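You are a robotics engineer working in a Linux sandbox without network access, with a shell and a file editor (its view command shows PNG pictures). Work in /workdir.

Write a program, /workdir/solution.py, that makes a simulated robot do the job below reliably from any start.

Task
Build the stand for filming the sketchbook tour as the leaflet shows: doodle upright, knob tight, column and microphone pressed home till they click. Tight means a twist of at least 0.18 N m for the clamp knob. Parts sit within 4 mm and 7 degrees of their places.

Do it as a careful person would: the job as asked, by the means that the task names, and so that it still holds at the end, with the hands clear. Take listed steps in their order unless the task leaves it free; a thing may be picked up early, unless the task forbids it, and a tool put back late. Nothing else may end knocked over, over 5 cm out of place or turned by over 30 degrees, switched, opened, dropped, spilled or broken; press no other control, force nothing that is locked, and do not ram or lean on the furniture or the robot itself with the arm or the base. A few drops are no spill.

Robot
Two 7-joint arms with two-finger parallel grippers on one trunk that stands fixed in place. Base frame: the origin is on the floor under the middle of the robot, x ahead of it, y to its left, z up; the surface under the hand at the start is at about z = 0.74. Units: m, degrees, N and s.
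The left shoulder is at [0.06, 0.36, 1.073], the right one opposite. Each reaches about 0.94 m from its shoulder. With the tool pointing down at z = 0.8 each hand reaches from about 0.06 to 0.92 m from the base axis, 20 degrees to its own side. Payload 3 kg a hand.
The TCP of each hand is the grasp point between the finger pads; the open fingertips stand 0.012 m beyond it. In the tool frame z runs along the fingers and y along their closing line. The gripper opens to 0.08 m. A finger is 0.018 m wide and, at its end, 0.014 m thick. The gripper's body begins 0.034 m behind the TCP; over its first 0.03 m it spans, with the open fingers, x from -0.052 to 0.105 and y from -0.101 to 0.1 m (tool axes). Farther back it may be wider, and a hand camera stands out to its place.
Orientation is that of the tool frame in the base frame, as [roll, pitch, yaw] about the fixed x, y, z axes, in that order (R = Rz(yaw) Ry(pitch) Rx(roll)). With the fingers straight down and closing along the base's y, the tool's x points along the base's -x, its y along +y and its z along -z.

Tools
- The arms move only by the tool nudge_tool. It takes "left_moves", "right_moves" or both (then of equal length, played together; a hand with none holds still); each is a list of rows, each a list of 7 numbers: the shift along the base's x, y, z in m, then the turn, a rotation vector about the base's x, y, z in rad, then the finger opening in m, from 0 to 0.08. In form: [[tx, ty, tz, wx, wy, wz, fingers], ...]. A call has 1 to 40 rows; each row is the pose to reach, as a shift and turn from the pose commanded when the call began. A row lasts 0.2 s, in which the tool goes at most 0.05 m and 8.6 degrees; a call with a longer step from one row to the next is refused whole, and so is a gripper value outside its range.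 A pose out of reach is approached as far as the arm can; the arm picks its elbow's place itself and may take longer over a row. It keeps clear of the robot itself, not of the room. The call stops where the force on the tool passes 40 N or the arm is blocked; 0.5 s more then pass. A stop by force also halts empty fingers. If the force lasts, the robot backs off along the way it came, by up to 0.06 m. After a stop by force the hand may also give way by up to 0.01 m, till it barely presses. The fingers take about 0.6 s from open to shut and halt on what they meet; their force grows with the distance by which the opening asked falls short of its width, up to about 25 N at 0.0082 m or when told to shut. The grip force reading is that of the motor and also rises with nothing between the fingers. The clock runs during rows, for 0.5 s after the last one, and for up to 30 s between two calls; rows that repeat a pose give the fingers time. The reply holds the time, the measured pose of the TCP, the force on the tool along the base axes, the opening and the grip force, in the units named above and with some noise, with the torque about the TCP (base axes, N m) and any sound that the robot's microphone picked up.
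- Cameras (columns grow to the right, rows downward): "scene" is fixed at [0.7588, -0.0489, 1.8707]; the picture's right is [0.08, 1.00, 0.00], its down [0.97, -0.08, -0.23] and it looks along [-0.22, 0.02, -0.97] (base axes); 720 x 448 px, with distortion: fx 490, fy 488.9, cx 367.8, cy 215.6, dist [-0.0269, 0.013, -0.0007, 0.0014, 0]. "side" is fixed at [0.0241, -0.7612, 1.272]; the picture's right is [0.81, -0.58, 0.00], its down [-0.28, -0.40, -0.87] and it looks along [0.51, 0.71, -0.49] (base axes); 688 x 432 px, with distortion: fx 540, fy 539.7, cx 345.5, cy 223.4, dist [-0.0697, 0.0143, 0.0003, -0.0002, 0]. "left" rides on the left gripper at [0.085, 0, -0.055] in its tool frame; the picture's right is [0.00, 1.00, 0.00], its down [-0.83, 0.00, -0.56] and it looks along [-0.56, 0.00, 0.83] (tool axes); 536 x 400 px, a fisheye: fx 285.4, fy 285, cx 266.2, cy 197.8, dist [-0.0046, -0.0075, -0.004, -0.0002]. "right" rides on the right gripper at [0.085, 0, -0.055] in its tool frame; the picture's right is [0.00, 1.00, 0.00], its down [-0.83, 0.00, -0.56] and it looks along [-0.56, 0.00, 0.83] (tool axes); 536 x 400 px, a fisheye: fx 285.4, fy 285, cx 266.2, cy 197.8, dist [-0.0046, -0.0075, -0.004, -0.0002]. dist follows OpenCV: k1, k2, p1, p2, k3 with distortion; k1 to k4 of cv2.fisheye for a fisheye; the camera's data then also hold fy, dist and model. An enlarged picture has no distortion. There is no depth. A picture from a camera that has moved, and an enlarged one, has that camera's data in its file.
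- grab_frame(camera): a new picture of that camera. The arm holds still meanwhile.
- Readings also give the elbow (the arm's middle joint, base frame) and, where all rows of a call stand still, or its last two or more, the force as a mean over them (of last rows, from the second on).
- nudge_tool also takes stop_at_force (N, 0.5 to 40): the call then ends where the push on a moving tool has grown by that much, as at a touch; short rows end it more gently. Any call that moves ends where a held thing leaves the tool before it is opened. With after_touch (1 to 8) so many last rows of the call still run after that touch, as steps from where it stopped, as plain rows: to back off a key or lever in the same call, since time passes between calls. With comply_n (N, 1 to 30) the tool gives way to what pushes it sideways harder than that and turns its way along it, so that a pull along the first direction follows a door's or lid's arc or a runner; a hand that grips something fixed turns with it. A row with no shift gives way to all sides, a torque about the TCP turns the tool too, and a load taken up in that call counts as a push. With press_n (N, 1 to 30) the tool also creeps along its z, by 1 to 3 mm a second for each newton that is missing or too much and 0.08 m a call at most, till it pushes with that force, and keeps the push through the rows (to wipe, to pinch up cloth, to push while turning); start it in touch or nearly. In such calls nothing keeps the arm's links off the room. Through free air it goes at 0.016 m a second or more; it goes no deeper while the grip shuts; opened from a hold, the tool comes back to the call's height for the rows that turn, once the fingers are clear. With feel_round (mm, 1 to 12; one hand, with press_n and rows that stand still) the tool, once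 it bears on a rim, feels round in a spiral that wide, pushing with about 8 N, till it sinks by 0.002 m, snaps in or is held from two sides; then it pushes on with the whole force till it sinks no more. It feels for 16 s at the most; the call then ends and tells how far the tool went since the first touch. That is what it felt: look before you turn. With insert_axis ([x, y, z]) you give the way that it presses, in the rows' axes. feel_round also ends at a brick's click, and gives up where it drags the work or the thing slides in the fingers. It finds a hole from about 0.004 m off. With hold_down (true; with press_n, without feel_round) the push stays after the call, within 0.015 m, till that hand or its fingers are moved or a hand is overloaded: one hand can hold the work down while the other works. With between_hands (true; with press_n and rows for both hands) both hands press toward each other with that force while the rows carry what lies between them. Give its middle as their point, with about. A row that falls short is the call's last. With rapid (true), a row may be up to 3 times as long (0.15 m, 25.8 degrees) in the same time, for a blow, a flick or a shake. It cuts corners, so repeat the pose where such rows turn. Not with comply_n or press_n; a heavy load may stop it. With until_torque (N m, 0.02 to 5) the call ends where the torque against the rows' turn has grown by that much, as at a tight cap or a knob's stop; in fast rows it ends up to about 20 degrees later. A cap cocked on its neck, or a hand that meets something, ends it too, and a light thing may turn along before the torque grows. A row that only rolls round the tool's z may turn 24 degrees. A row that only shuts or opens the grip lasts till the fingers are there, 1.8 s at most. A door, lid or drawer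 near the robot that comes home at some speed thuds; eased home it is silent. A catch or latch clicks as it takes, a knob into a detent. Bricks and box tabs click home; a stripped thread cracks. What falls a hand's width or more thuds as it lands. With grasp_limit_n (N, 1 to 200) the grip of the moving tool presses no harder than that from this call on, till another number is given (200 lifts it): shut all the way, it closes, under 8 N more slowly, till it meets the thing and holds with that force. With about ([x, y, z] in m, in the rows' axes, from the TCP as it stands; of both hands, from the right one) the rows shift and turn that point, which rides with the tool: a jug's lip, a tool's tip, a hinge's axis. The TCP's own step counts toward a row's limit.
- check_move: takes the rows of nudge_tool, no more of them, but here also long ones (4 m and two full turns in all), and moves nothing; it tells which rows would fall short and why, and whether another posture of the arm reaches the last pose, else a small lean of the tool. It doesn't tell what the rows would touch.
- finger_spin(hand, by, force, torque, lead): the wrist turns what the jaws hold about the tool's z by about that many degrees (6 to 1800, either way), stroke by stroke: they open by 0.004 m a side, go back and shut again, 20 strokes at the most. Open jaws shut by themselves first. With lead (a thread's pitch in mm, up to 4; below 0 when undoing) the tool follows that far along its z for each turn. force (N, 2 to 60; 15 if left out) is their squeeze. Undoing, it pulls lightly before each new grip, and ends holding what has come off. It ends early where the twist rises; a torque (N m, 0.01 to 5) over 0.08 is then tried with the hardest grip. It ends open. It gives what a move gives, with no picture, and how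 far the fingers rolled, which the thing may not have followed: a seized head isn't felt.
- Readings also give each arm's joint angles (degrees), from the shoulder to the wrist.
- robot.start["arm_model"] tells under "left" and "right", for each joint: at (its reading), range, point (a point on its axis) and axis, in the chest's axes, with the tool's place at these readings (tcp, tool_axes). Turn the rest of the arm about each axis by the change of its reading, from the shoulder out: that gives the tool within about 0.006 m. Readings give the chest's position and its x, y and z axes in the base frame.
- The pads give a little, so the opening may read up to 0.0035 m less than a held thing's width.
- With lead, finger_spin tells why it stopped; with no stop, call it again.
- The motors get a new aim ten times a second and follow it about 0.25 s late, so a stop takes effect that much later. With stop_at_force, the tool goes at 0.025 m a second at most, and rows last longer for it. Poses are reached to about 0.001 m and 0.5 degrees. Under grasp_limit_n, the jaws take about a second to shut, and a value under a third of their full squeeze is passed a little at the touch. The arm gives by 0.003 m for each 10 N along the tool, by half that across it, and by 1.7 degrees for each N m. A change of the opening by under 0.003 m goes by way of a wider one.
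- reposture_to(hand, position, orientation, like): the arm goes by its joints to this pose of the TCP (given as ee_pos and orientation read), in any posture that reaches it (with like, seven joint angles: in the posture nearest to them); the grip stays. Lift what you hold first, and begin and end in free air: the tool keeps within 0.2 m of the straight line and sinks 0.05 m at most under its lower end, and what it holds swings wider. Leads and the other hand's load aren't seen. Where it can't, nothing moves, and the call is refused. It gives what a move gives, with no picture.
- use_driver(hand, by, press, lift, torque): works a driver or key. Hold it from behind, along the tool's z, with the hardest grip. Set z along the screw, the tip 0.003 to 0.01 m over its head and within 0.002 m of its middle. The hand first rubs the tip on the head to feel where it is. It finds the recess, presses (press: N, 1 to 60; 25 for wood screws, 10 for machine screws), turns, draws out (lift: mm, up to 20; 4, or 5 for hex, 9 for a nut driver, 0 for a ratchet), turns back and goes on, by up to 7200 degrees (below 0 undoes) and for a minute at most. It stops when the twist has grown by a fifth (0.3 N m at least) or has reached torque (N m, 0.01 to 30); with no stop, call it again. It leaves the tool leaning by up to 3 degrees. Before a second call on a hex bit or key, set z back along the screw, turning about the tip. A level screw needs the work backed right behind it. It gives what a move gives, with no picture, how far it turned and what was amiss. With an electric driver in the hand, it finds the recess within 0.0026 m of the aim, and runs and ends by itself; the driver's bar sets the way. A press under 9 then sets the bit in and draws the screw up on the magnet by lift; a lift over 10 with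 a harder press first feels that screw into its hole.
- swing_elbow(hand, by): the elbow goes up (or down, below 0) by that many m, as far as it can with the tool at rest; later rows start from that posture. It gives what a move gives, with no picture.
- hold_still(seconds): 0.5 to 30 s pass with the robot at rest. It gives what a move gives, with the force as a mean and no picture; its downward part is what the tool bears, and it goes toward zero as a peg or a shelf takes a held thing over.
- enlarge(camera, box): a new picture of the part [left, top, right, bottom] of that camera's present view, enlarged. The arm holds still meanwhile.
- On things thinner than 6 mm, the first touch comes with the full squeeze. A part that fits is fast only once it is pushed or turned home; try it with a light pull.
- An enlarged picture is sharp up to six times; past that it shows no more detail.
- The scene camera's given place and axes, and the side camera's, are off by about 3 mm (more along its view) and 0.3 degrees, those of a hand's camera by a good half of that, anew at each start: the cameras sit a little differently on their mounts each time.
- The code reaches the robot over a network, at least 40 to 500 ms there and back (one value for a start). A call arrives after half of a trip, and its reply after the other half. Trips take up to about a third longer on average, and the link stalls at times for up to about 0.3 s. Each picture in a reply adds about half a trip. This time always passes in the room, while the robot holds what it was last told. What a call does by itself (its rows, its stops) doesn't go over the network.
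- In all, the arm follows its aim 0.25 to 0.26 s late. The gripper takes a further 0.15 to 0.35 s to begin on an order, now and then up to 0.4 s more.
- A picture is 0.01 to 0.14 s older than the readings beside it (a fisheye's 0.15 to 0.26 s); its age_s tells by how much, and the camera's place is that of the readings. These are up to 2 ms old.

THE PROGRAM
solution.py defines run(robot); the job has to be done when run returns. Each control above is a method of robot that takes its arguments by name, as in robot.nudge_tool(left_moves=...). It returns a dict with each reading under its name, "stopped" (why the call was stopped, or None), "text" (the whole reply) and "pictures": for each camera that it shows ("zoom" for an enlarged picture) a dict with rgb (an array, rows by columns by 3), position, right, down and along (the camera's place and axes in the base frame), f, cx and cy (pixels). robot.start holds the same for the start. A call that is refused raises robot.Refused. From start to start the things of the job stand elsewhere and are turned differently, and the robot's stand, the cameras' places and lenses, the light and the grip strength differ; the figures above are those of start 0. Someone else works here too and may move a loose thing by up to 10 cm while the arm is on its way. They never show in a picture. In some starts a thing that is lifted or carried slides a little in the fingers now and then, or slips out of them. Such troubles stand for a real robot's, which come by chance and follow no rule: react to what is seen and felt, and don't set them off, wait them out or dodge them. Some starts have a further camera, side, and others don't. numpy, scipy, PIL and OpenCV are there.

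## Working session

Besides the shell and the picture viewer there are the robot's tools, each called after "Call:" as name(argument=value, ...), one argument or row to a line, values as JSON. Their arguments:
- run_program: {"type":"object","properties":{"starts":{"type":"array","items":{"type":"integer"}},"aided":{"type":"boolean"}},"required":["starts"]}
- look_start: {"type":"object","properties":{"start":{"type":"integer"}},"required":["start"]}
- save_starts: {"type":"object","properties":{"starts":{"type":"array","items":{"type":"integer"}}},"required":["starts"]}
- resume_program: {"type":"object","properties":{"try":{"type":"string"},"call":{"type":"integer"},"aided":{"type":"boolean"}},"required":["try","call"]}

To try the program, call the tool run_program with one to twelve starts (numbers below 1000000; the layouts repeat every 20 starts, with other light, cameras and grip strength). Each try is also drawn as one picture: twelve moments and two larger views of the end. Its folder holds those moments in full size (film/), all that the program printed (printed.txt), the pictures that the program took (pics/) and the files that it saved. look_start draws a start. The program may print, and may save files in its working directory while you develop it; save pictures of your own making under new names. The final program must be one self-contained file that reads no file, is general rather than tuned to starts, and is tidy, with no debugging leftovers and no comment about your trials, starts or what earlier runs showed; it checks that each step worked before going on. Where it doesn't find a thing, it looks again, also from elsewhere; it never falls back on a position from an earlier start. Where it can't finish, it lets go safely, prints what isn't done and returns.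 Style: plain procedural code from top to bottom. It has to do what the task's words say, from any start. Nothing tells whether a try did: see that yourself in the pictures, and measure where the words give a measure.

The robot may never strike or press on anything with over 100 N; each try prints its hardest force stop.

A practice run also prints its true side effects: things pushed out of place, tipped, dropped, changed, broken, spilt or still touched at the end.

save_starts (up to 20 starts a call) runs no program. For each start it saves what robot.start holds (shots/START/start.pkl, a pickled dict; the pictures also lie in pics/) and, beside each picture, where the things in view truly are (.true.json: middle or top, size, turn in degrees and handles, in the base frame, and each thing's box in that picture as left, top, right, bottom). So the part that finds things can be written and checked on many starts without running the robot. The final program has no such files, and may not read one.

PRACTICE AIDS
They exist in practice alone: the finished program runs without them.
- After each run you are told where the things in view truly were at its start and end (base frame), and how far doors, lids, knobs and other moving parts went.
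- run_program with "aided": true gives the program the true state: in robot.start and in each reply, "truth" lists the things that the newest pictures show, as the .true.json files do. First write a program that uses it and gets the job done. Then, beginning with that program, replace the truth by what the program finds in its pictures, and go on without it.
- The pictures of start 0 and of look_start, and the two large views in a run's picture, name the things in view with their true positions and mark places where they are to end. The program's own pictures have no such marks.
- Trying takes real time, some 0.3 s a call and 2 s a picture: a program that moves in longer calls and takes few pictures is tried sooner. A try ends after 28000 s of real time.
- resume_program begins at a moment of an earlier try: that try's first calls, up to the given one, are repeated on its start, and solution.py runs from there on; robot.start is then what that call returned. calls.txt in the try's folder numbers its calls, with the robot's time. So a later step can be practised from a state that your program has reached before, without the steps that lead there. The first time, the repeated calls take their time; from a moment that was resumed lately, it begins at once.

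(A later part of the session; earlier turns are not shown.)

```bash
cd /workdir; cat dev/p6_job.py; cat dev/dbg.py; cat lg.sh ed.py
```

```text
# ---------------------------------------------------------------- picking up

def replan(job, plan):
    """The plan brought up to date with what has been seen since."""
    goals = [seat(job, plan.name) if plan.onto_stand else plan.goal]
    fresh = plan_move(job, plan.name, goals, plan.onto_stand, plan)
    if fresh is None or fresh.cost > plan.cost + 4:
        fresh = plan_fitting(job, plan.name) if plan.onto_stand else plan_move(job, plan.name, goals, False)
    if fresh is None:
        raise Setback('no grip takes the %s' % plan.name)
    return fresh


def side_look(job, plan):
    """A view of a part from beside the way that the hand will take to it."""
    start = tool(job, plan.hand)[:3, 3]
    beside = [plan.pick @ pose((x, y, -z)) for z in (0.11, 0.15) for x, y in [(0, 0.08), (0, -0.08), (0.06, 0), (-0.05, 0)]]
    beside[:2] = sorted(beside[:2], key=lambda T: np.linalg.norm(T[:3, 3] - start))
    view = view_from(job, plan.hand, beside + [backed(plan.pick, 0.11)],
                     outline_points(plan.name, job.where[plan.name], 45 * MM))
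    if view is None:
        job.shunned.append(sign_of(plan.hand, plan.pick))
        raise Setback('there is no room to look at the %s' % plan.name)
    return view


def pick_up(job, plan):
    """Measures a part from two sides, takes it and lifts it."""
    name = plan.name
    views = [side_look(job, plan)]
    for _ in range(3):
        if not recognise(job, views, name):
            raise Setback('the %s is not where it was' % name)
        if len(views) == 1:
            refresh_neighbours(job, views[0], name)
        plan = replan(job, plan)
        hand = plan.hand
        job.opening[hand] = plan.opening
        if len(views) > 1 and arrived(job, hand, backed(plan.pick, HOVER), 12 * MM, 10):
            break
        travel(job, hand, backed(plan.pick, HOVER))
        views.append(hand_view(job, hand, outline_points(name, job.where[name], 10 * MM)))
    else:
        raise Setback('no grip on the %s holds good' % name)
    set_fingers(job, hand, plan.opening)
    settle(job, hand, backed(plan.pick, HOVER - 0.025))
    if feel(job, hand, plan.pick) and not arrived(job, hand, plan.pick, 2 * MM, 2):
        job.shunned.append(sign_of(hand, plan.pick))
        raise Setback('the fingers met something on their way to the %s' % name)
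    view = hand_view(job, hand, outline_points(name, job.where[name], 6 * MM))
    score, T = best_fit([view], name, [job.where[name]], (2, 2, 1, 1, 1, 3), FINE)
    if score < 0.8 * SURE:
        raise Setback('the %s is no longer between the fingers' % name)
    set_fingers(job, hand, 0)
    if abs(job.readings[hand + '_opening'] - plan.width + MM) > 3.5 * MM:
        job.shunned.append(sign_of(hand, plan.pick))
        raise Setback('the fingers did not close on the %s' % name)
    job.held = plan
    del job.where[name]
    lift(job)


def lift(job):
    """Raises the held part straight up, clear of its place if it is there."""
    name, hand = job.held.name, job.held.hand
    rise = 0.045
    if SEATS[name][0] in job.fitted:
        x, y, z = (inverse(seat(job, name)) @ tool(job, hand) @ job.held.grip)[:3, 3]
        if np.hypot(x, y) < 15 * MM:
            rise = (SEATS[name][2] + 15) * MM - z
    if feel(job, hand, shifted(tool(job, hand), rise * UP), 12):
        raise Setback('the %s does not come free' % name)


# ---------------------------------------------------------------- putting down

def bring(job, goal, height):
    """The tool pose that holds the part so high over a pose."""
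    return shifted(goal, height * UP) @ inverse(job.held.grip)


def height_over(job, goal):
    return (tool(job, job.held.hand) @ job.held.grip)[2, 3] - goal[2, 3]


def let_go(job):
    """Opens the fingers a little and draws them back."""
    held, job.held = job.held, None
    job.where[held.name] = tool(job, held.hand) @ held.grip
    set_fingers(job, held.hand, min(WIDE, held.width + 7 * MM))
    if feel(job, held.hand, backed(tool(job, held.hand), 0.04)):
        raise Setback('the fingers caught on the %s' % held.name)


def hover_over(job, goal, height):
    """Carries the held part to so high over a pose and measures how it sits in the fingers there."""
    for _ in range(3):
        travel(job, job.held.hand, bring(job, goal, height))
        check_grip(job)
        if arrived(job, job.held.hand, bring(job, goal, height), 8 * MM, 5):
            return
    raise Setback('the %s does not keep still in the fingers' % job.held.name)


def put_down(job, goal):
    """Sets the held part down on the table or a board."""
    hover_over(job, goal, 0.03)
    settle(job, job.held.hand, bring(job, goal, 0.02))
    feel(job, job.held.hand, bring(job, goal, -4 * MM), 3, 2 * MM)
    let_go(job)


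def put_aside(job):
    """Sets the held part down on a free spot that suits the grip it is in."""
    held = job.held
    for turn in turns_to_rest_in(held.name):
        goals = np.array([T for place in free_places(job, held.name, turn) for T in twins(held.name, place)])
        if len(goals):
            places, near = goals @ inverse(held.grip), surroundings(job, held.name, goals)
            best = cheapest(strain(held.hand, places, 92),
                            lambda k: rate_place(job, held.hand, places[k], held.width, *near, 0.03), 22)[1]
            if best is not None:
                return put_down(job, goals[best])
    raise Setback('there is no room to put the %s down' % held.name)


# ---------------------------------------------------------------- fitting

TIGHT = 0.3
PITCH = 1.0


def refit_parent(job, hand, name):
    """Measures what a part is to sit on, with the hand that brings it."""
    parent, _, entry = SEATS[name]
    reach = max(0.04, MODELS[name]['radius']) if parent != 'base' else 0.09
    view = hand_view(job, hand, carry(seat(job, name), entry * MM * UP + reach * AROUND))
    start = job.where[parent]
    score, T = best_fit([view], parent, [start], (0.4, 0.4, 0.15, 0.02, 0.02, 0.02), FINE)
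    moved_score, moved = best_fit([view], parent, [start], (4, 4, 0.15, 0.02, 0.02, 2))
    if moved_score > score + 0.08:
        score, T = moved_score, moved
    if score < 0.8 * SURE:
        raise Setback('the %s is not where it was' % parent)
    if parent == 'base':
        move_stand(job, T)
    job.where[parent] = T


def press(job, force, rows, **options):
    """Pushes the held part straight down with a force."""
    hand = job.held.hand
    play(job, hand, [tool(job, hand)] * rows, press_n=force, insert_axis=[0, 0, -1], **options)


def lower(job, goal, until):
    """Lowers the held part by touch while it yields. Tells whether it got down to a height."""
    hand = job.held.hand
    for _ in range(5):
        before = height_over(job, goal)
        feel(job, hand, shifted(tool(job, hand), (job.held.fall - before - 2 * MM) * UP), 7, 4 * MM if before > 0.04 else 2 * MM)
        if height_over(job, goal) < until:
            return True
        if before - height_over(job, goal) < 0.5 * MM:
            break
    return False


def slip_in(job, goal, until):
    """Lowers the held part into its place, feeling for the way in where it meets a rim."""
    if not lower(job, goal, until):
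        press(job, 10, 10, feel_round=3)
    return height_over(job, goal) < until or lower(job, goal, until)


def click_home(job, goal):
    """Presses the held part down until it is heard to click."""
    job.sounds = ''
    if not slip_in(job, goal, 4.5 * MM):
        return False
    for force in (15, 22, 30):
        press(job, force, 8)
        if 'snap' in job.sounds or 'click' in job.sounds:
            return True
    return False


def screw_tight(job, goal):
    """Sets the knob on the thread and turns it until the twist is well over what counts as tight."""
    if not slip_in(job, goal, 8.7 * MM):
        return False
    hand = job.held.hand
    for _ in range(3):
        reply = call(job, 'finger_spin', hand=hand, by=1440, force=20, torque=TIGHT, lead=PITCH)
        if reply['stopped']:
            break
    if 'torque asked for' in str(reply['stopped']):
        return True
    let_go(job)
    raise Setback('the knob does not come tight')


def in_place(name, T, goal):
    """Whether a pose is that of a seated part; the ring light and the arm sag on the column until they are clamped."""
    apart = distance(nearest_twin(name, T, goal), goal)
    return apart < 3.5 * MM and misfit(name, T, goal)[1] < (11 if name in SAGGING else 5.5)


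def sits_well(job, hand, name):
    """Whether a part that was let go is seen in its place. It is noted where it is."""
    goal = seat(job, name)
    points = outline_points(name, goal, 10 * MM)
    starts = [goal @ pose((0, 0, 0.2 * MM * sag), (0, -sag, 0)) for sag in ((0, 2.5, 5, 8) if name in SAGGING else (0,))]
    views = [hand_view(job, hand, points)]
    score, T = best_fit(views, name, starts, (2, 2, 2, 2, 2, 5), FINE)
    if score < 0.5 or not in_place(name, T, goal):
        views += views_round(job, hand, points, 0.17, [(-50, 0), (50, 0)])
        score, T = best_fit(views, name, starts + [job.where[name], shifted(goal, 6 * MM * UP)], (4, 4, 4, 6, 6, 8))
    job.where[name] = T
    return score > SURE and in_place(name, T, goal)


def put_in_place(job):
    held = job.held
    name, hand, entry = held.name, held.hand, SEATS[held.name][2] * MM
    for attempt in range(3):
        if attempt:
            lift(job)
        hover_over(job, seat(job, name), entry + 15 * MM)
        refit_parent(job, hand, name)
        goal = seat(job, name)
        settle(job, hand, bring(job, goal, entry + 4 * MM))
        if name in ('column', 'microphone'):
            home = click_home(job, goal)
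        elif name == 'knob':
            home = screw_tight(job, goal)
        else:
            home = slip_in(job, goal, held.fall + 2 * MM)
        if home:
            break
    else:
        raise Setback('the %s does not go home' % name)
    let_go(job)
    if not sits_well(job, hand, name):
        job.last_seen[name] = middle_of(name, goal)
        raise Setback('the %s does not sit in its place' % name)
    job.fitted.append(name)
    for settled in SAGGING + (name,) if name == 'knob' else [] if name in SAGGING else [name]:
        job.where[settled] = seat(job, settled)


def move_part(job, plan):
    if plan.onto_stand and plan.name == 'column':
        measure_stand(job, plan.hand)
    pick_up(job, plan)
    if job.held.onto_stand:
        put_in_place(job)
    else:
        put_down(job, job.held.goal)


def free_hands(job):
    """Puts down what is held and draws the fingers back from whatever they are near."""
    if job.held:
        lift(job)
        put_aside(job)
    for hand in HANDS:
        if hand not in job.parked:
            if job.opening[hand] == 0:
                set_fingers(job, hand, min(WIDE, job.readings[hand + '_opening'] + 8 * MM))
            feel(job, hand, backed(tool(job, hand), 0.06), 8)


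def fit_part(job, name):
    """Gets one part into its place, taking stock and starting afresh after each setback."""
    doubtful = None if name in job.where else name
    for _ in range(12):
        moving = doubtful or name
        try:
            if doubtful:
                free_hands(job)
                take_stock(job)
                find_again(job, doubtful)
                doubtful, moving = None, name
            plan = (plan_clearing(job) if name == 'column' else None) or plan_fitting(job, name)
            moving = plan.name
            move_part(job, plan)
        except Setback as setback:
            print('Setback:', setback)
            doubtful = moving
        if name in job.fitted:
            return
    raise Setback('the %s could not be fitted' % name)


# ---------------------------------------------------------------- the job

def begin(job):
    """Takes both hands out of the scene camera's way and finds the things."""
    for hand in HANDS:
        move(job, hand, shifted(tool(job, hand), (-0.05, 0, 1.1 - tool(job, hand)[2, 3])))
        park(job, hand)
    for _ in range(4):
        try:
            return survey(job)
        except Setback as setback:
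            print('Setback:', setback)
    raise Setback('the things on the table are not to be made out')


def withdraw(job):
    """Sets down whatever is held and takes both hands clear."""
    for _ in range(3):
        try:
            free_hands(job)
            for hand in HANDS:
                park(job, hand)
            return
        except Setback as setback:
            print('Setback:', setback)


def run(robot):
    job = SimpleNamespace(robot=robot, readings=dict(robot.start), sounds='', table=0.74, table_top=None, where={},
                          last_seen={}, fitted=['base'], cleared=[], held=None, clutter=np.zeros((0, 3)), parked=set(),
                          shunned=[], arms={hand: read_arm(robot.start, hand) for hand in HANDS},
                          opening={hand: WIDE for hand in HANDS}, gain={hand: np.ones(3) for hand in HANDS},
                          mount={camera: np.eye(4) for camera in ('left', 'right', 'scene')})
    try:
        begin(job)
        for name in PARTS:
            if name not in job.fitted:
                fit_part(job, name)
    except Setback as setback:
        print('Giving up:', setback)
    withdraw(job)
    missing = [name for name in PARTS if name not in job.fitted]
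    print('Not fitted: ' + ', '.join(missing) if missing else 'The stand is built.')


# ---- development hooks (not part of the final program)
import pickle, time, traceback, os
np.set_printoptions(suppress=True, precision=2, linewidth=200)
cv2.setNumThreads(1)
_LOG = {}
def log(*a):
    if 'f' not in _LOG: _LOG['f'] = open('log.txt', 'a')
    print(*a, file=_LOG['f'], flush=True)
_call, _best_fit, _plan_move, _run, _hand_view = call, best_fit, plan_move, run, hand_view
_NAMES = {'base':'filming stand base','battery':'battery pack','rest':'book rest','book':'open doodle book','column':'square column','long spacer':'long spacer','ring light':'ring light','short spacer':'short spacer','arm':'camera arm','knob':'clamp knob','microphone':'microphone','camera':'small camera'}
def call(job, control, **a):
    _LOG['job'] = job
    r = _call(job, control, **a)
    _LOG['n'] = _LOG.get('n', 0) + 1
    if 'truth' in r: _LOG.setdefault('truth', {}).update({t['name']: t for t in r['truth']})
    if control not in ('enlarge', 'check_move'):
        h = a.get('hand') or ('left' if 'left_moves' in a else 'right')
        extra = {k: v for k, v in a.items() if 'moves' not in k and k not in ('hand',)}
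        odd = {k: v for k, v in r.items() if not k.startswith(('left_', 'right_', 'chest', 'left j', 'right j')) and k not in ('text', 'time', 'pictures', 'truth') and v}
        log('  #%d t%.1f' % (_LOG['n'], r.get('time', 0)), control[:5], h[0], len(a.get(h + '_moves', [])), extra or '', (unfold(h, tool(job, h)) * [1e3, 1e3, 1e3, 1, 1, 1]).round(1), 'F', r[h + '_wrist_force'], 'o', r[h + '_opening'], 'q', np.round(r[h + '_joint angles']).astype(int), str(odd).replace('the force on the tool changed by as much as was asked; the commanded pose now lies', 'touch') if odd else '')
    elif control == 'check_move' and 'fall short' in r['text']: log('  check:', r['text'][:200])
    return r
def _overlay(view, items, r=10):
    im = np.ascontiguousarray((255 * np.clip(view['rgb'] / 255, 0, 1) ** 0.8).astype(np.uint8))
    for model, T in items:
        idx, out = visible_edges(view, model, T)
        for p, o in zip(project(view, carry(T, model['points'][idx])), out): cv2.circle(im, (int(p[0] * 16), int(p[1] * 16)), r, (255, 0, 255) if o else (0, 255, 255), -1, cv2.LINE_AA, 4)
    return im[..., ::-1]
def hand_view(job, hand, points):
    v = _hand_view(job, hand, points); v['n'] = _LOG['n']; v['tool'] = tool(job, hand); v['opening'] = job.readings[hand + '_opening']
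    names = {id(m): k for k, m in MODELS.items()}
    os.makedirs('v', exist_ok=True)
    pickle.dump(dict(v, rgb=cv2.imencode('.jpg', np.clip(v['rgb'] / job.gain[hand], 0, 255).round().astype(np.uint8), [1, 97])[1], gain=job.gain[hand], slopes={}, blockers=[(names[id(m)], T) for m, T in v['blockers'] if id(m) in names]), open('v/%03d.pkl' % v['n'], 'wb'))
    return v
def best_fit(views, name, starts, spread, *a, **k):
    t = time.process_time(); score, T = _best_fit(views, name, starts, spread, *a, **k)
    who = traceback.extract_stack()[-2].name; m = MODELS[name]['middle']; tr = _LOG.get('truth', {}).get(_NAMES.get(name))
    ax = k.get('axes', a[1] if len(a) > 1 else np.eye(3))
    log('fit', who, name, 'v', [v.get('n') for v in views], 'x%d' % len(starts), 'score %.2f' % score, 'moved', ax.T @ (carry(T, m) - carry(starts[0], m)) / MM, ax.T @ np.degrees(turn_between(starts[0], T)), 'err', ((carry(T, m) - tr['centre']) / MM).round(1) if tr else '', '%.1fs' % (time.process_time() - t))
    if who != 'refresh_neighbours' and 'n' in views[-1]:
        cv2.imwrite('v/%03d_%s_%s.jpg' % (views[-1]['n'], who, name.replace(' ', '')), _overlay(views[-1], [(MODELS[name], T)]))
        pickle.dump(dict(name=name, views=[v['n'] for v in views], starts=starts, T=T, score=score, who=who, spread=spread, axes=ax), open('v/%03d_%s_%s.fit' % (views[-1]['n'], who, name.replace(' ', '')), 'wb'))
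    return score, T
def plan_move(job, name, *a, **k):
    t = time.process_time(); p = _plan_move(job, name, *a, **k)
    log('plan', name, p and (p.hand, 'stand' if p.onto_stand else 'ASIDE', 'cost %.1f' % p.cost, 'tcp', (inverse(p.grip)[:3, 3] / MM).round(1), 'pick', unfold(p.hand, p.pick)[3:].round(), 'place', unfold(p.hand, p.goal @ inverse(p.grip))[3:].round(), 'fall', p.fall / MM), '%.1fs' % (time.process_time() - t))
    return p
def _save(job, tag):
    pickle.dump(({k: v for k, v in vars(job).items() if k not in ('robot', 'readings')}, {k: dict(p, rgb=np.zeros(p['rgb'].shape[:2] + (0,))) for k, p in job.robot.start['pictures'].items()}, _LOG['n']), open('state_%03d_%s.pkl' % (_LOG['n'], tag.replace(' ', '')), 'wb'))
_fit_part, _put_in_place, _begin, _height_over, _scene_view, _sightings = fit_part, put_in_place, begin, height_over, scene_view, sightings
def fit_part(job, name):
    if job.held and RESUME: put_in_place(job); return
    _save(job, name); log('=====', name, 'at call', _LOG['n'], 'cpu %.0f' % time.process_time())
    return _fit_part(job, name)
def put_in_place(job):
    _save(job, 'held' + job.held.name)
    r = _put_in_place(job)
    tr = _LOG.get('truth')
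    if tr:
        t = lambda n: tr[_NAMES[n]]
        B = pose(np.array(t('base')['centre']) - MODELS['base']['middle'] * UP, (0, 0, t('base').get('yaw', t('base').get('turn', 0)) + 90)); W = {'base': B}
        for n in job.fitted[1:]: W[n] = W[SEATS[n][0]] @ pose(np.array(SEATS[n][1]) * MM)
        if len(job.fitted) == 2: log('truth', t('base'))
        log('TRUE', 'base', t('base')['centre'], t('base').get('yaw'), '; '.join('%s %s %s' % (n[:4], ((t(n)['centre'] - middle_of(n, W[n])) / MM).round(1), t(n).get('yaw')) for n in job.fitted[1:] if len(job.fitted) == 12 or n in job.fitted[-1:] + ['column']))
    return r
def height_over(job, goal):
    h = _height_over(job, goal); D = inverse(goal) @ tool(job, job.held.hand) @ job.held.grip
    if _LOG.get('h') != _LOG['n']: log('   over', (D[:3, 3] / MM).round(1), np.degrees(turn_between(np.eye(4), D)).round(1))
    _LOG['h'] = _LOG['n']
    return h
def scene_view(job):
    v = _scene_view(job); os.makedirs('v', exist_ok=True)
    cv2.imwrite('v/%03d_scene.jpg' % _LOG['n'], np.clip(v['rgb'], 0, 255).astype(np.uint8)[..., ::-1], [1, 92])
    pickle.dump(dict(v, rgb=None, blockers=[]), open('v/%03d_scene.pkl' % _LOG['n'], 'wb'))
    return v
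def sightings(view, name, *a, **k):
    t = time.process_time(); r = _sightings(view, name, *a, **k)
    log('sight', name, view.get('n', 'scene'), [('%.2f' % s, middle_of(name, T).round(3).tolist(), round(float(T[2, 2]), 1)) for s, T in r[:2]], '%.1fs' % (time.process_time() - t))
    return r
def _init(self, *a): Exception.__init__(self, *a); log('SETBACK', *a)
Setback.__init__ = _init
RESUME = None
def begin(job):
    if RESUME:
        state, pictures, _LOG['n'] = pickle.load(open(RESUME, 'rb')); _LOG['job'] = job
        vars(job).update(state); job.robot.start['pictures'] = pictures
        return
    _begin(job)
    log('survey', {k: (T[:3, 3] / MM).round(1).tolist() for k, T in job.mount.items()}, job.gain, 'cpu %.0f' % time.process_time())
_read_arm = read_arm
def read_arm(start, hand):
    return None if RESUME else _read_arm(start, hand)
def run(robot):
    _LOG.clear()
    try: _run(robot)
    except Exception:
        log(traceback.format_exc()); print(traceback.format_exc()[-600:])
    log('cpu %.0f' % time.process_time())
#!/bin/bash
# lg.sh RUN [grep-pattern] [width]: compact log
sed -e 's/ q \[[^]]*\]//; s/array(//g; s/np.float64//g; s/ \+/ /g; s/stop_at_force/saf/' -e "s/{'saf': \([0-9.]*\), 'comply_n': 30}/f\1/; s/'stopped': //; s/.stopped in row \([0-9]*\) ([a-z]* hand): touch on the row[^'\"]*'s[^\"]*\"/T\1/; s/nudge //; s/'insert_axis': \[0, 0, -1\]//; s/\[ /[/g; s/ \]/]/g; s/ [0-9.]*s$//" /workdir/runs/$1/log.txt | grep -E "${2:-.}" | cut -c1-${3:-190}
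def sub(f,a,b):
    f='/workdir/dev/'+f;s=open(f).read(); assert s.count(a)==1,(f,a,s.count(a)); open(f,'w').write(s.replace(a,b))
def func(f,name,new):
    import re
    f='/workdir/dev/'+f;s=open(f).read();m=re.search(r'^def %s\(.*?(?=^\S|\Z)'%name,s,re.S|re.M)
    a=m.start();m2=re.search(r'\n\n\n|\Z',s[a:]);b=a+m2.start()
    end='\n' if b==len(s) else ''
    open(f,'w').write(s[:a]+new.strip('\n')+end+s[b:] if new.strip() else s[:a]+s[b+3:])
```

```bash
cd /workdir; ./lg.sh 014_start24 'sight|SETB|=====|survey' 200 | head -70; ls runs/014_start24/v/*scene*; ls shots | head -50; cat dev/t_search.py; cat truth.py; ls dev
```

```text
sight base scene [('0.84', [0.561, 0.003, 0.759], 1.0), ('0.27', [0.562, -0.001, 0.769], 1.0)]
sight leaflet scene [('0.46', [0.804, -0.048, 0.873], 1.0), ('0.41', [0.808, -0.088, 0.872], 1.0)]
sight leaflet scene [('0.47', [0.803, -0.051, 0.877], 1.0), ('0.42', [0.804, -0.06, 0.862], 1.0)]
sight left board scene [('0.68', [0.514, 0.257, 0.748], 1.0), ('0.43', [0.475, 0.258, 0.759], 1.0)]
sight right board scene [('0.54', [0.51, -0.272, 0.745], 1.0), ('0.34', [0.46, -0.277, 0.739], 1.0)]
sight battery scene [('0.89', [0.372, 0.016, 0.752], 1.0), ('0.48', [0.371, 0.015, 0.751], 1.0)]
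sight rest scene [('0.64', [0.439, -0.477, 0.746], 1.0), ('0.25', [0.421, -0.468, 0.751], 1.0)]
sight book scene [('0.69', [0.41, -0.347, 0.756], 1.0), ('0.28', [0.349, -0.205, 0.754], 1.0)]
sight column scene [('0.57', [0.624, 0.259, 0.76], 0.0), ('0.49', [0.625, 0.271, 0.761], 0.0)]
sight ring light scene [('0.69', [0.48, 0.318, 0.754], 1.0), ('0.29', [0.467, 0.295, 0.752], 1.0)]
sight short spacer scene [('0.55', [0.558, -0.383, 0.759], 1.0), ('0.23', [0.559, -0.381, 0.759], 1.0)]
sight arm scene [('0.62', [0.526, -0.267, 0.753], 1.0), ('0.19', [0.55, -0.352, 0.754], 1.0)]
sight knob scene [('0.53', [0.339, -0.151, 0.75], 1.0), ('0.05', [0.804, -0.241, 0.751], 1.0)]
sight microphone scene [('0.55', [0.632, -0.248, 0.763], 1.0), ('0.29', [0.755, -0.489, 0.762], 1.0)]
sight camera scene [('0.75', [0.726, 0.282, 0.759], 1.0), ('0.24', [0.725, 0.283, 0.76], 1.0)]
sight long spacer scene [('0.53', [0.636, 0.004, 0.772], 1.0), ('0.53', [0.415, -0.264, 0.772], 1.0)]
survey {'left': [-0.1, -0.9, -3.5], 'right': [0.2, 0.9, -0.6], 'scene': [-2.2, -2.0, -2.6]} {'left': [0.74, 0.78, 0.83]), 'right': [0.69, 0.74, 0.78])} cpu 73
===== battery at call 41 cpu 73
===== rest at call 68 cpu 76
===== book at call 91 cpu 84
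===== column at call 114 cpu 87
SETBACK the long spacer is not where it was
sight long spacer scene [('0.59', [0.634, 0.002, 0.771], 1.0), ('0.37', [0.739, 0.018, 0.755], 0.0)]
sight long spacer 141 [('0.50', [0.629, -0.005, 0.783], 1.0), ('0.38', [0.731, 0.018, 0.765], -0.0)]
===== long spacer at call 176 cpu 181
SETBACK no grip takes the long spacer toward its place
sight long spacer scene [('0.59', [0.636, -0.007, 0.772], 1.0), ('0.48', [0.636, 0.003, 0.772], 1.0)]
sight long spacer 194 [('0.68', [0.736, 0.018, 0.753], -0.0), ('0.55', [0.737, 0.038, 0.752], 0.0)]
SETBACK no grip takes the long spacer toward its place
sight long spacer scene [('0.59', [0.636, -0.007, 0.772], 1.0), ('0.46', [0.636, 0.004, 0.772], 1.0)]
sight long spacer 215 [('0.67', [0.737, 0.017, 0.752], -0.0), ('0.51', [0.739, -0.008, 0.752], -0.0)]
SETBACK no grip takes the long spacer toward its place
sight long spacer scene [('0.60', [0.636, -0.007, 0.772], 1.0), ('0.48', [0.636, 0.003, 0.772], 1.0)]
sight long spacer 236 [('0.70', [0.736, 0.017, 0.753], 0.0), ('0.61', [0.634, -0.007, 0.77], 1.0)]
SETBACK no grip takes the long spacer toward its place
sight long spacer scene [('0.60', [0.636, -0.007, 0.772], 1.0), ('0.46', [0.636, 0.004, 0.772], 1.0)]
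sight long spacer 257 [('0.68', [0.736, 0.018, 0.752], -0.0), ('0.51', [0.74, -0.045, 0.752], -0.0)]
SETBACK no grip takes the long spacer toward its place
sight long spacer scene [('0.60', [0.636, -0.007, 0.772], 1.0), ('0.48', [0.636, 0.003, 0.772], 1.0)]
sight long spacer 278 [('0.68', [0.736, 0.018, 0.753], -0.0), ('0.50', [0.74, -0.045, 0.752], -0.0)]
SETBACK no grip takes the long spacer toward its place
sight long spacer scene [('0.60', [0.636, -0.007, 0.772], 1.0), ('0.48', [0.636, 0.003, 0.772], 1.0)]
sight long spacer 302 [('0.68', [0.736, 0.018, 0.752], -0.0), ('0.51', [0.738, -0.009, 0.752], -0.0)]
SETBACK no grip takes the long spacer toward its place
sight long spacer scene [('0.59', [0.636, -0.007, 0.772], 1.0), ('0.48', [0.636, 0.003, 0.772], 1.0)]
sight long spacer 323 [('0.68', [0.737, 0.017, 0.753], -0.0), ('0.54', [0.74, -0.045, 0.752], -0.0)]
SETBACK no grip takes the long spacer toward its place
sight long spacer scene [('0.59', [0.636, -0.007, 0.772], 1.0), ('0.48', [0.636, 0.003, 0.772], 1.0)]
sight long spacer 344 [('0.68', [0.736, 0.017, 0.752], -0.0), ('0.57', [0.63, 0.002, 0.769], 1.0)]
SETBACK no grip takes the long spacer toward its place
sight long spacer scene [('0.60', [0.636, -0.007, 0.772], 1.0), ('0.48', [0.636, 0.003, 0.772], 1.0)]
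sight long spacer 365 [('0.69', [0.737, 0.017, 0.753], -0.0), ('0.54', [0.74, -0.045, 0.752], -0.0)]
SETBACK no grip takes the long spacer toward its place
sight long spacer scene [('0.60', [0.636, -0.007, 0.772], 1.0), ('0.48', [0.636, 0.003, 0.772], 1.0)]
sight long spacer 389 [('0.68', [0.736, 0.018, 0.753], -0.0), ('0.51', [0.74, -0.045, 0.752], -0.0)]
SETBACK no grip takes the long spacer toward its place
sight long spacer scene [('0.60', [0.636, -0.007, 0.772], 1.0), ('0.48', [0.636, 0.003, 0.772], 1.0)]
sight long spacer 410 [('0.66', [0.737, 0.018, 0.753], -0.0), ('0.57', [0.744, 0.016, 0.753], 0.0)]
SETBACK no grip takes the long spacer toward its place
SETBACK the long spacer could not be fitted
runs/014_start24/v/015_scene.jpg
runs/014_start24/v/015_scene.pkl
runs/014_start24/v/132_scene.jpg
runs/014_start24/v/132_scene.pkl
runs/014_start24/v/188_scene.jpg
runs/014_start24/v/188_scene.pkl
runs/014_start24/v/209_scene.jpg
runs/014_start24/v/209_scene.pkl
runs/014_start24/v/230_scene.jpg
runs/014_start24/v/230_scene.pkl
runs/014_start24/v/251_scene.jpg
runs/014_start24/v/251_scene.pkl
runs/014_start24/v/272_scene.jpg
runs/014_start24/v/272_scene.pkl
runs/014_start24/v/293_scene.jpg
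runs/014_start24/v/293_scene.pkl
runs/014_start24/v/317_scene.jpg
runs/014_start24/v/317_scene.pkl
runs/014_start24/v/338_scene.jpg
runs/014_start24/v/338_scene.pkl
runs/014_start24/v/359_scene.jpg
runs/014_start24/v/359_scene.pkl
runs/014_start24/v/380_scene.jpg
runs/014_start24/v/380_scene.pkl
runs/014_start24/v/404_scene.jpg
runs/014_start24/v/404_scene.pkl
0
1
10
11
12
13
14
15
16
17
18
19
2
3
4
5
6
7
8
9
exec(open('/workdir/dev/off.py').read())
cv2.setNumThreads(1)
for s in map(int,sys.argv[1:]):
    V=pickle.load(open(f'/workdir/runs/005_start{s}/views.pkl','rb'))
    p=stitch([v[3] for v in V[:9]]);v=make_view(p,'scene',table_gain(make_view(p,'scene'),0.74));items=[];o=[];t0=time.time()
    for n in ['leaflet']+[n for n in MODELS if n!='leaflet']:
        t=time.time()
        F=sightings(v,n,usual_lies(n),(0.26,-0.68),(1.05 if n=='leaflet' else 0.94,0.52),0.742)
        tp=true_pose(s,n,MODELS)
        e=[misfit(n,T,tp) if tp is not None else (0,0) for _,T in F]
        wrong=[f[0] for f,x in zip(F,e) if x[0]>0.02 or x[1]>25]
        o.append('%s %.2f/%.2f %.0fmm %.0f° %.0fs'%(n[:7],F[0][0],max(wrong+[0]),e[0][0]/MM,e[0][1],time.time()-t));items.append((MODELS[n],F[0][1]))
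    print(s,'%.0fs'%(time.time()-t0),' | '.join(o),flush=True)
    cv2.imwrite(f'/tmp/s{s}.png',overlay(v,items)[...,::-1])
import json,glob
def truth(s):
    d={}
    for c in ('scene','side','left','right'):
        try: t=json.load(open(f'/workdir/shots/{s}/pics/000_{c}.true.json'))
        except Exception as e: continue
        for x in t['things']:
            n=x['name']
            if n=='stand parts board': n+=' A' if x['size'][2]>0.0165 else ' B'
            d.setdefault(n,x)
    return d
if __name__=='__main__':
    T=[truth(s) for s in range(20)]
    names=sorted({n for t in T for n in t})
    for n in names:
        print(n)
        for s,t in enumerate(T):
            if n in t: x=t[n]; print('  ',s,x['centre'],x.get('size'),x.get('yaw'),x.get('tilt'),x.get('foot_top_z'))
col.py
dbg.py
dims.py
e1.py
e2.py
e3.py
e4.py
e5.py
e6.py
fitbase.py
fitdims.py
lib0.py
o2.py
off.py
ortho.py
p1_geom.py
p1b_parts.py
p2_see.py
p3_robot.py
p4_find.py
p5_plan.py
p6_job.py
refit.py
t_cal.py
t_plan.py
t_search.py
vw.py
```

```bash
cd /workdir; ls runs/014_start24/v/*scene.jpg | head -1 | xargs -I{} cp {} pics/sc24.jpg; ls runs/014_start21/v/*scene.jpg | head -1 | xargs -I{} cp {} pics/sc21.jpg; python3 -c "
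import cv2;print(cv2.imread('pics/sc24.jpg').shape)"
```

```text
(1291, 2067, 3)
```

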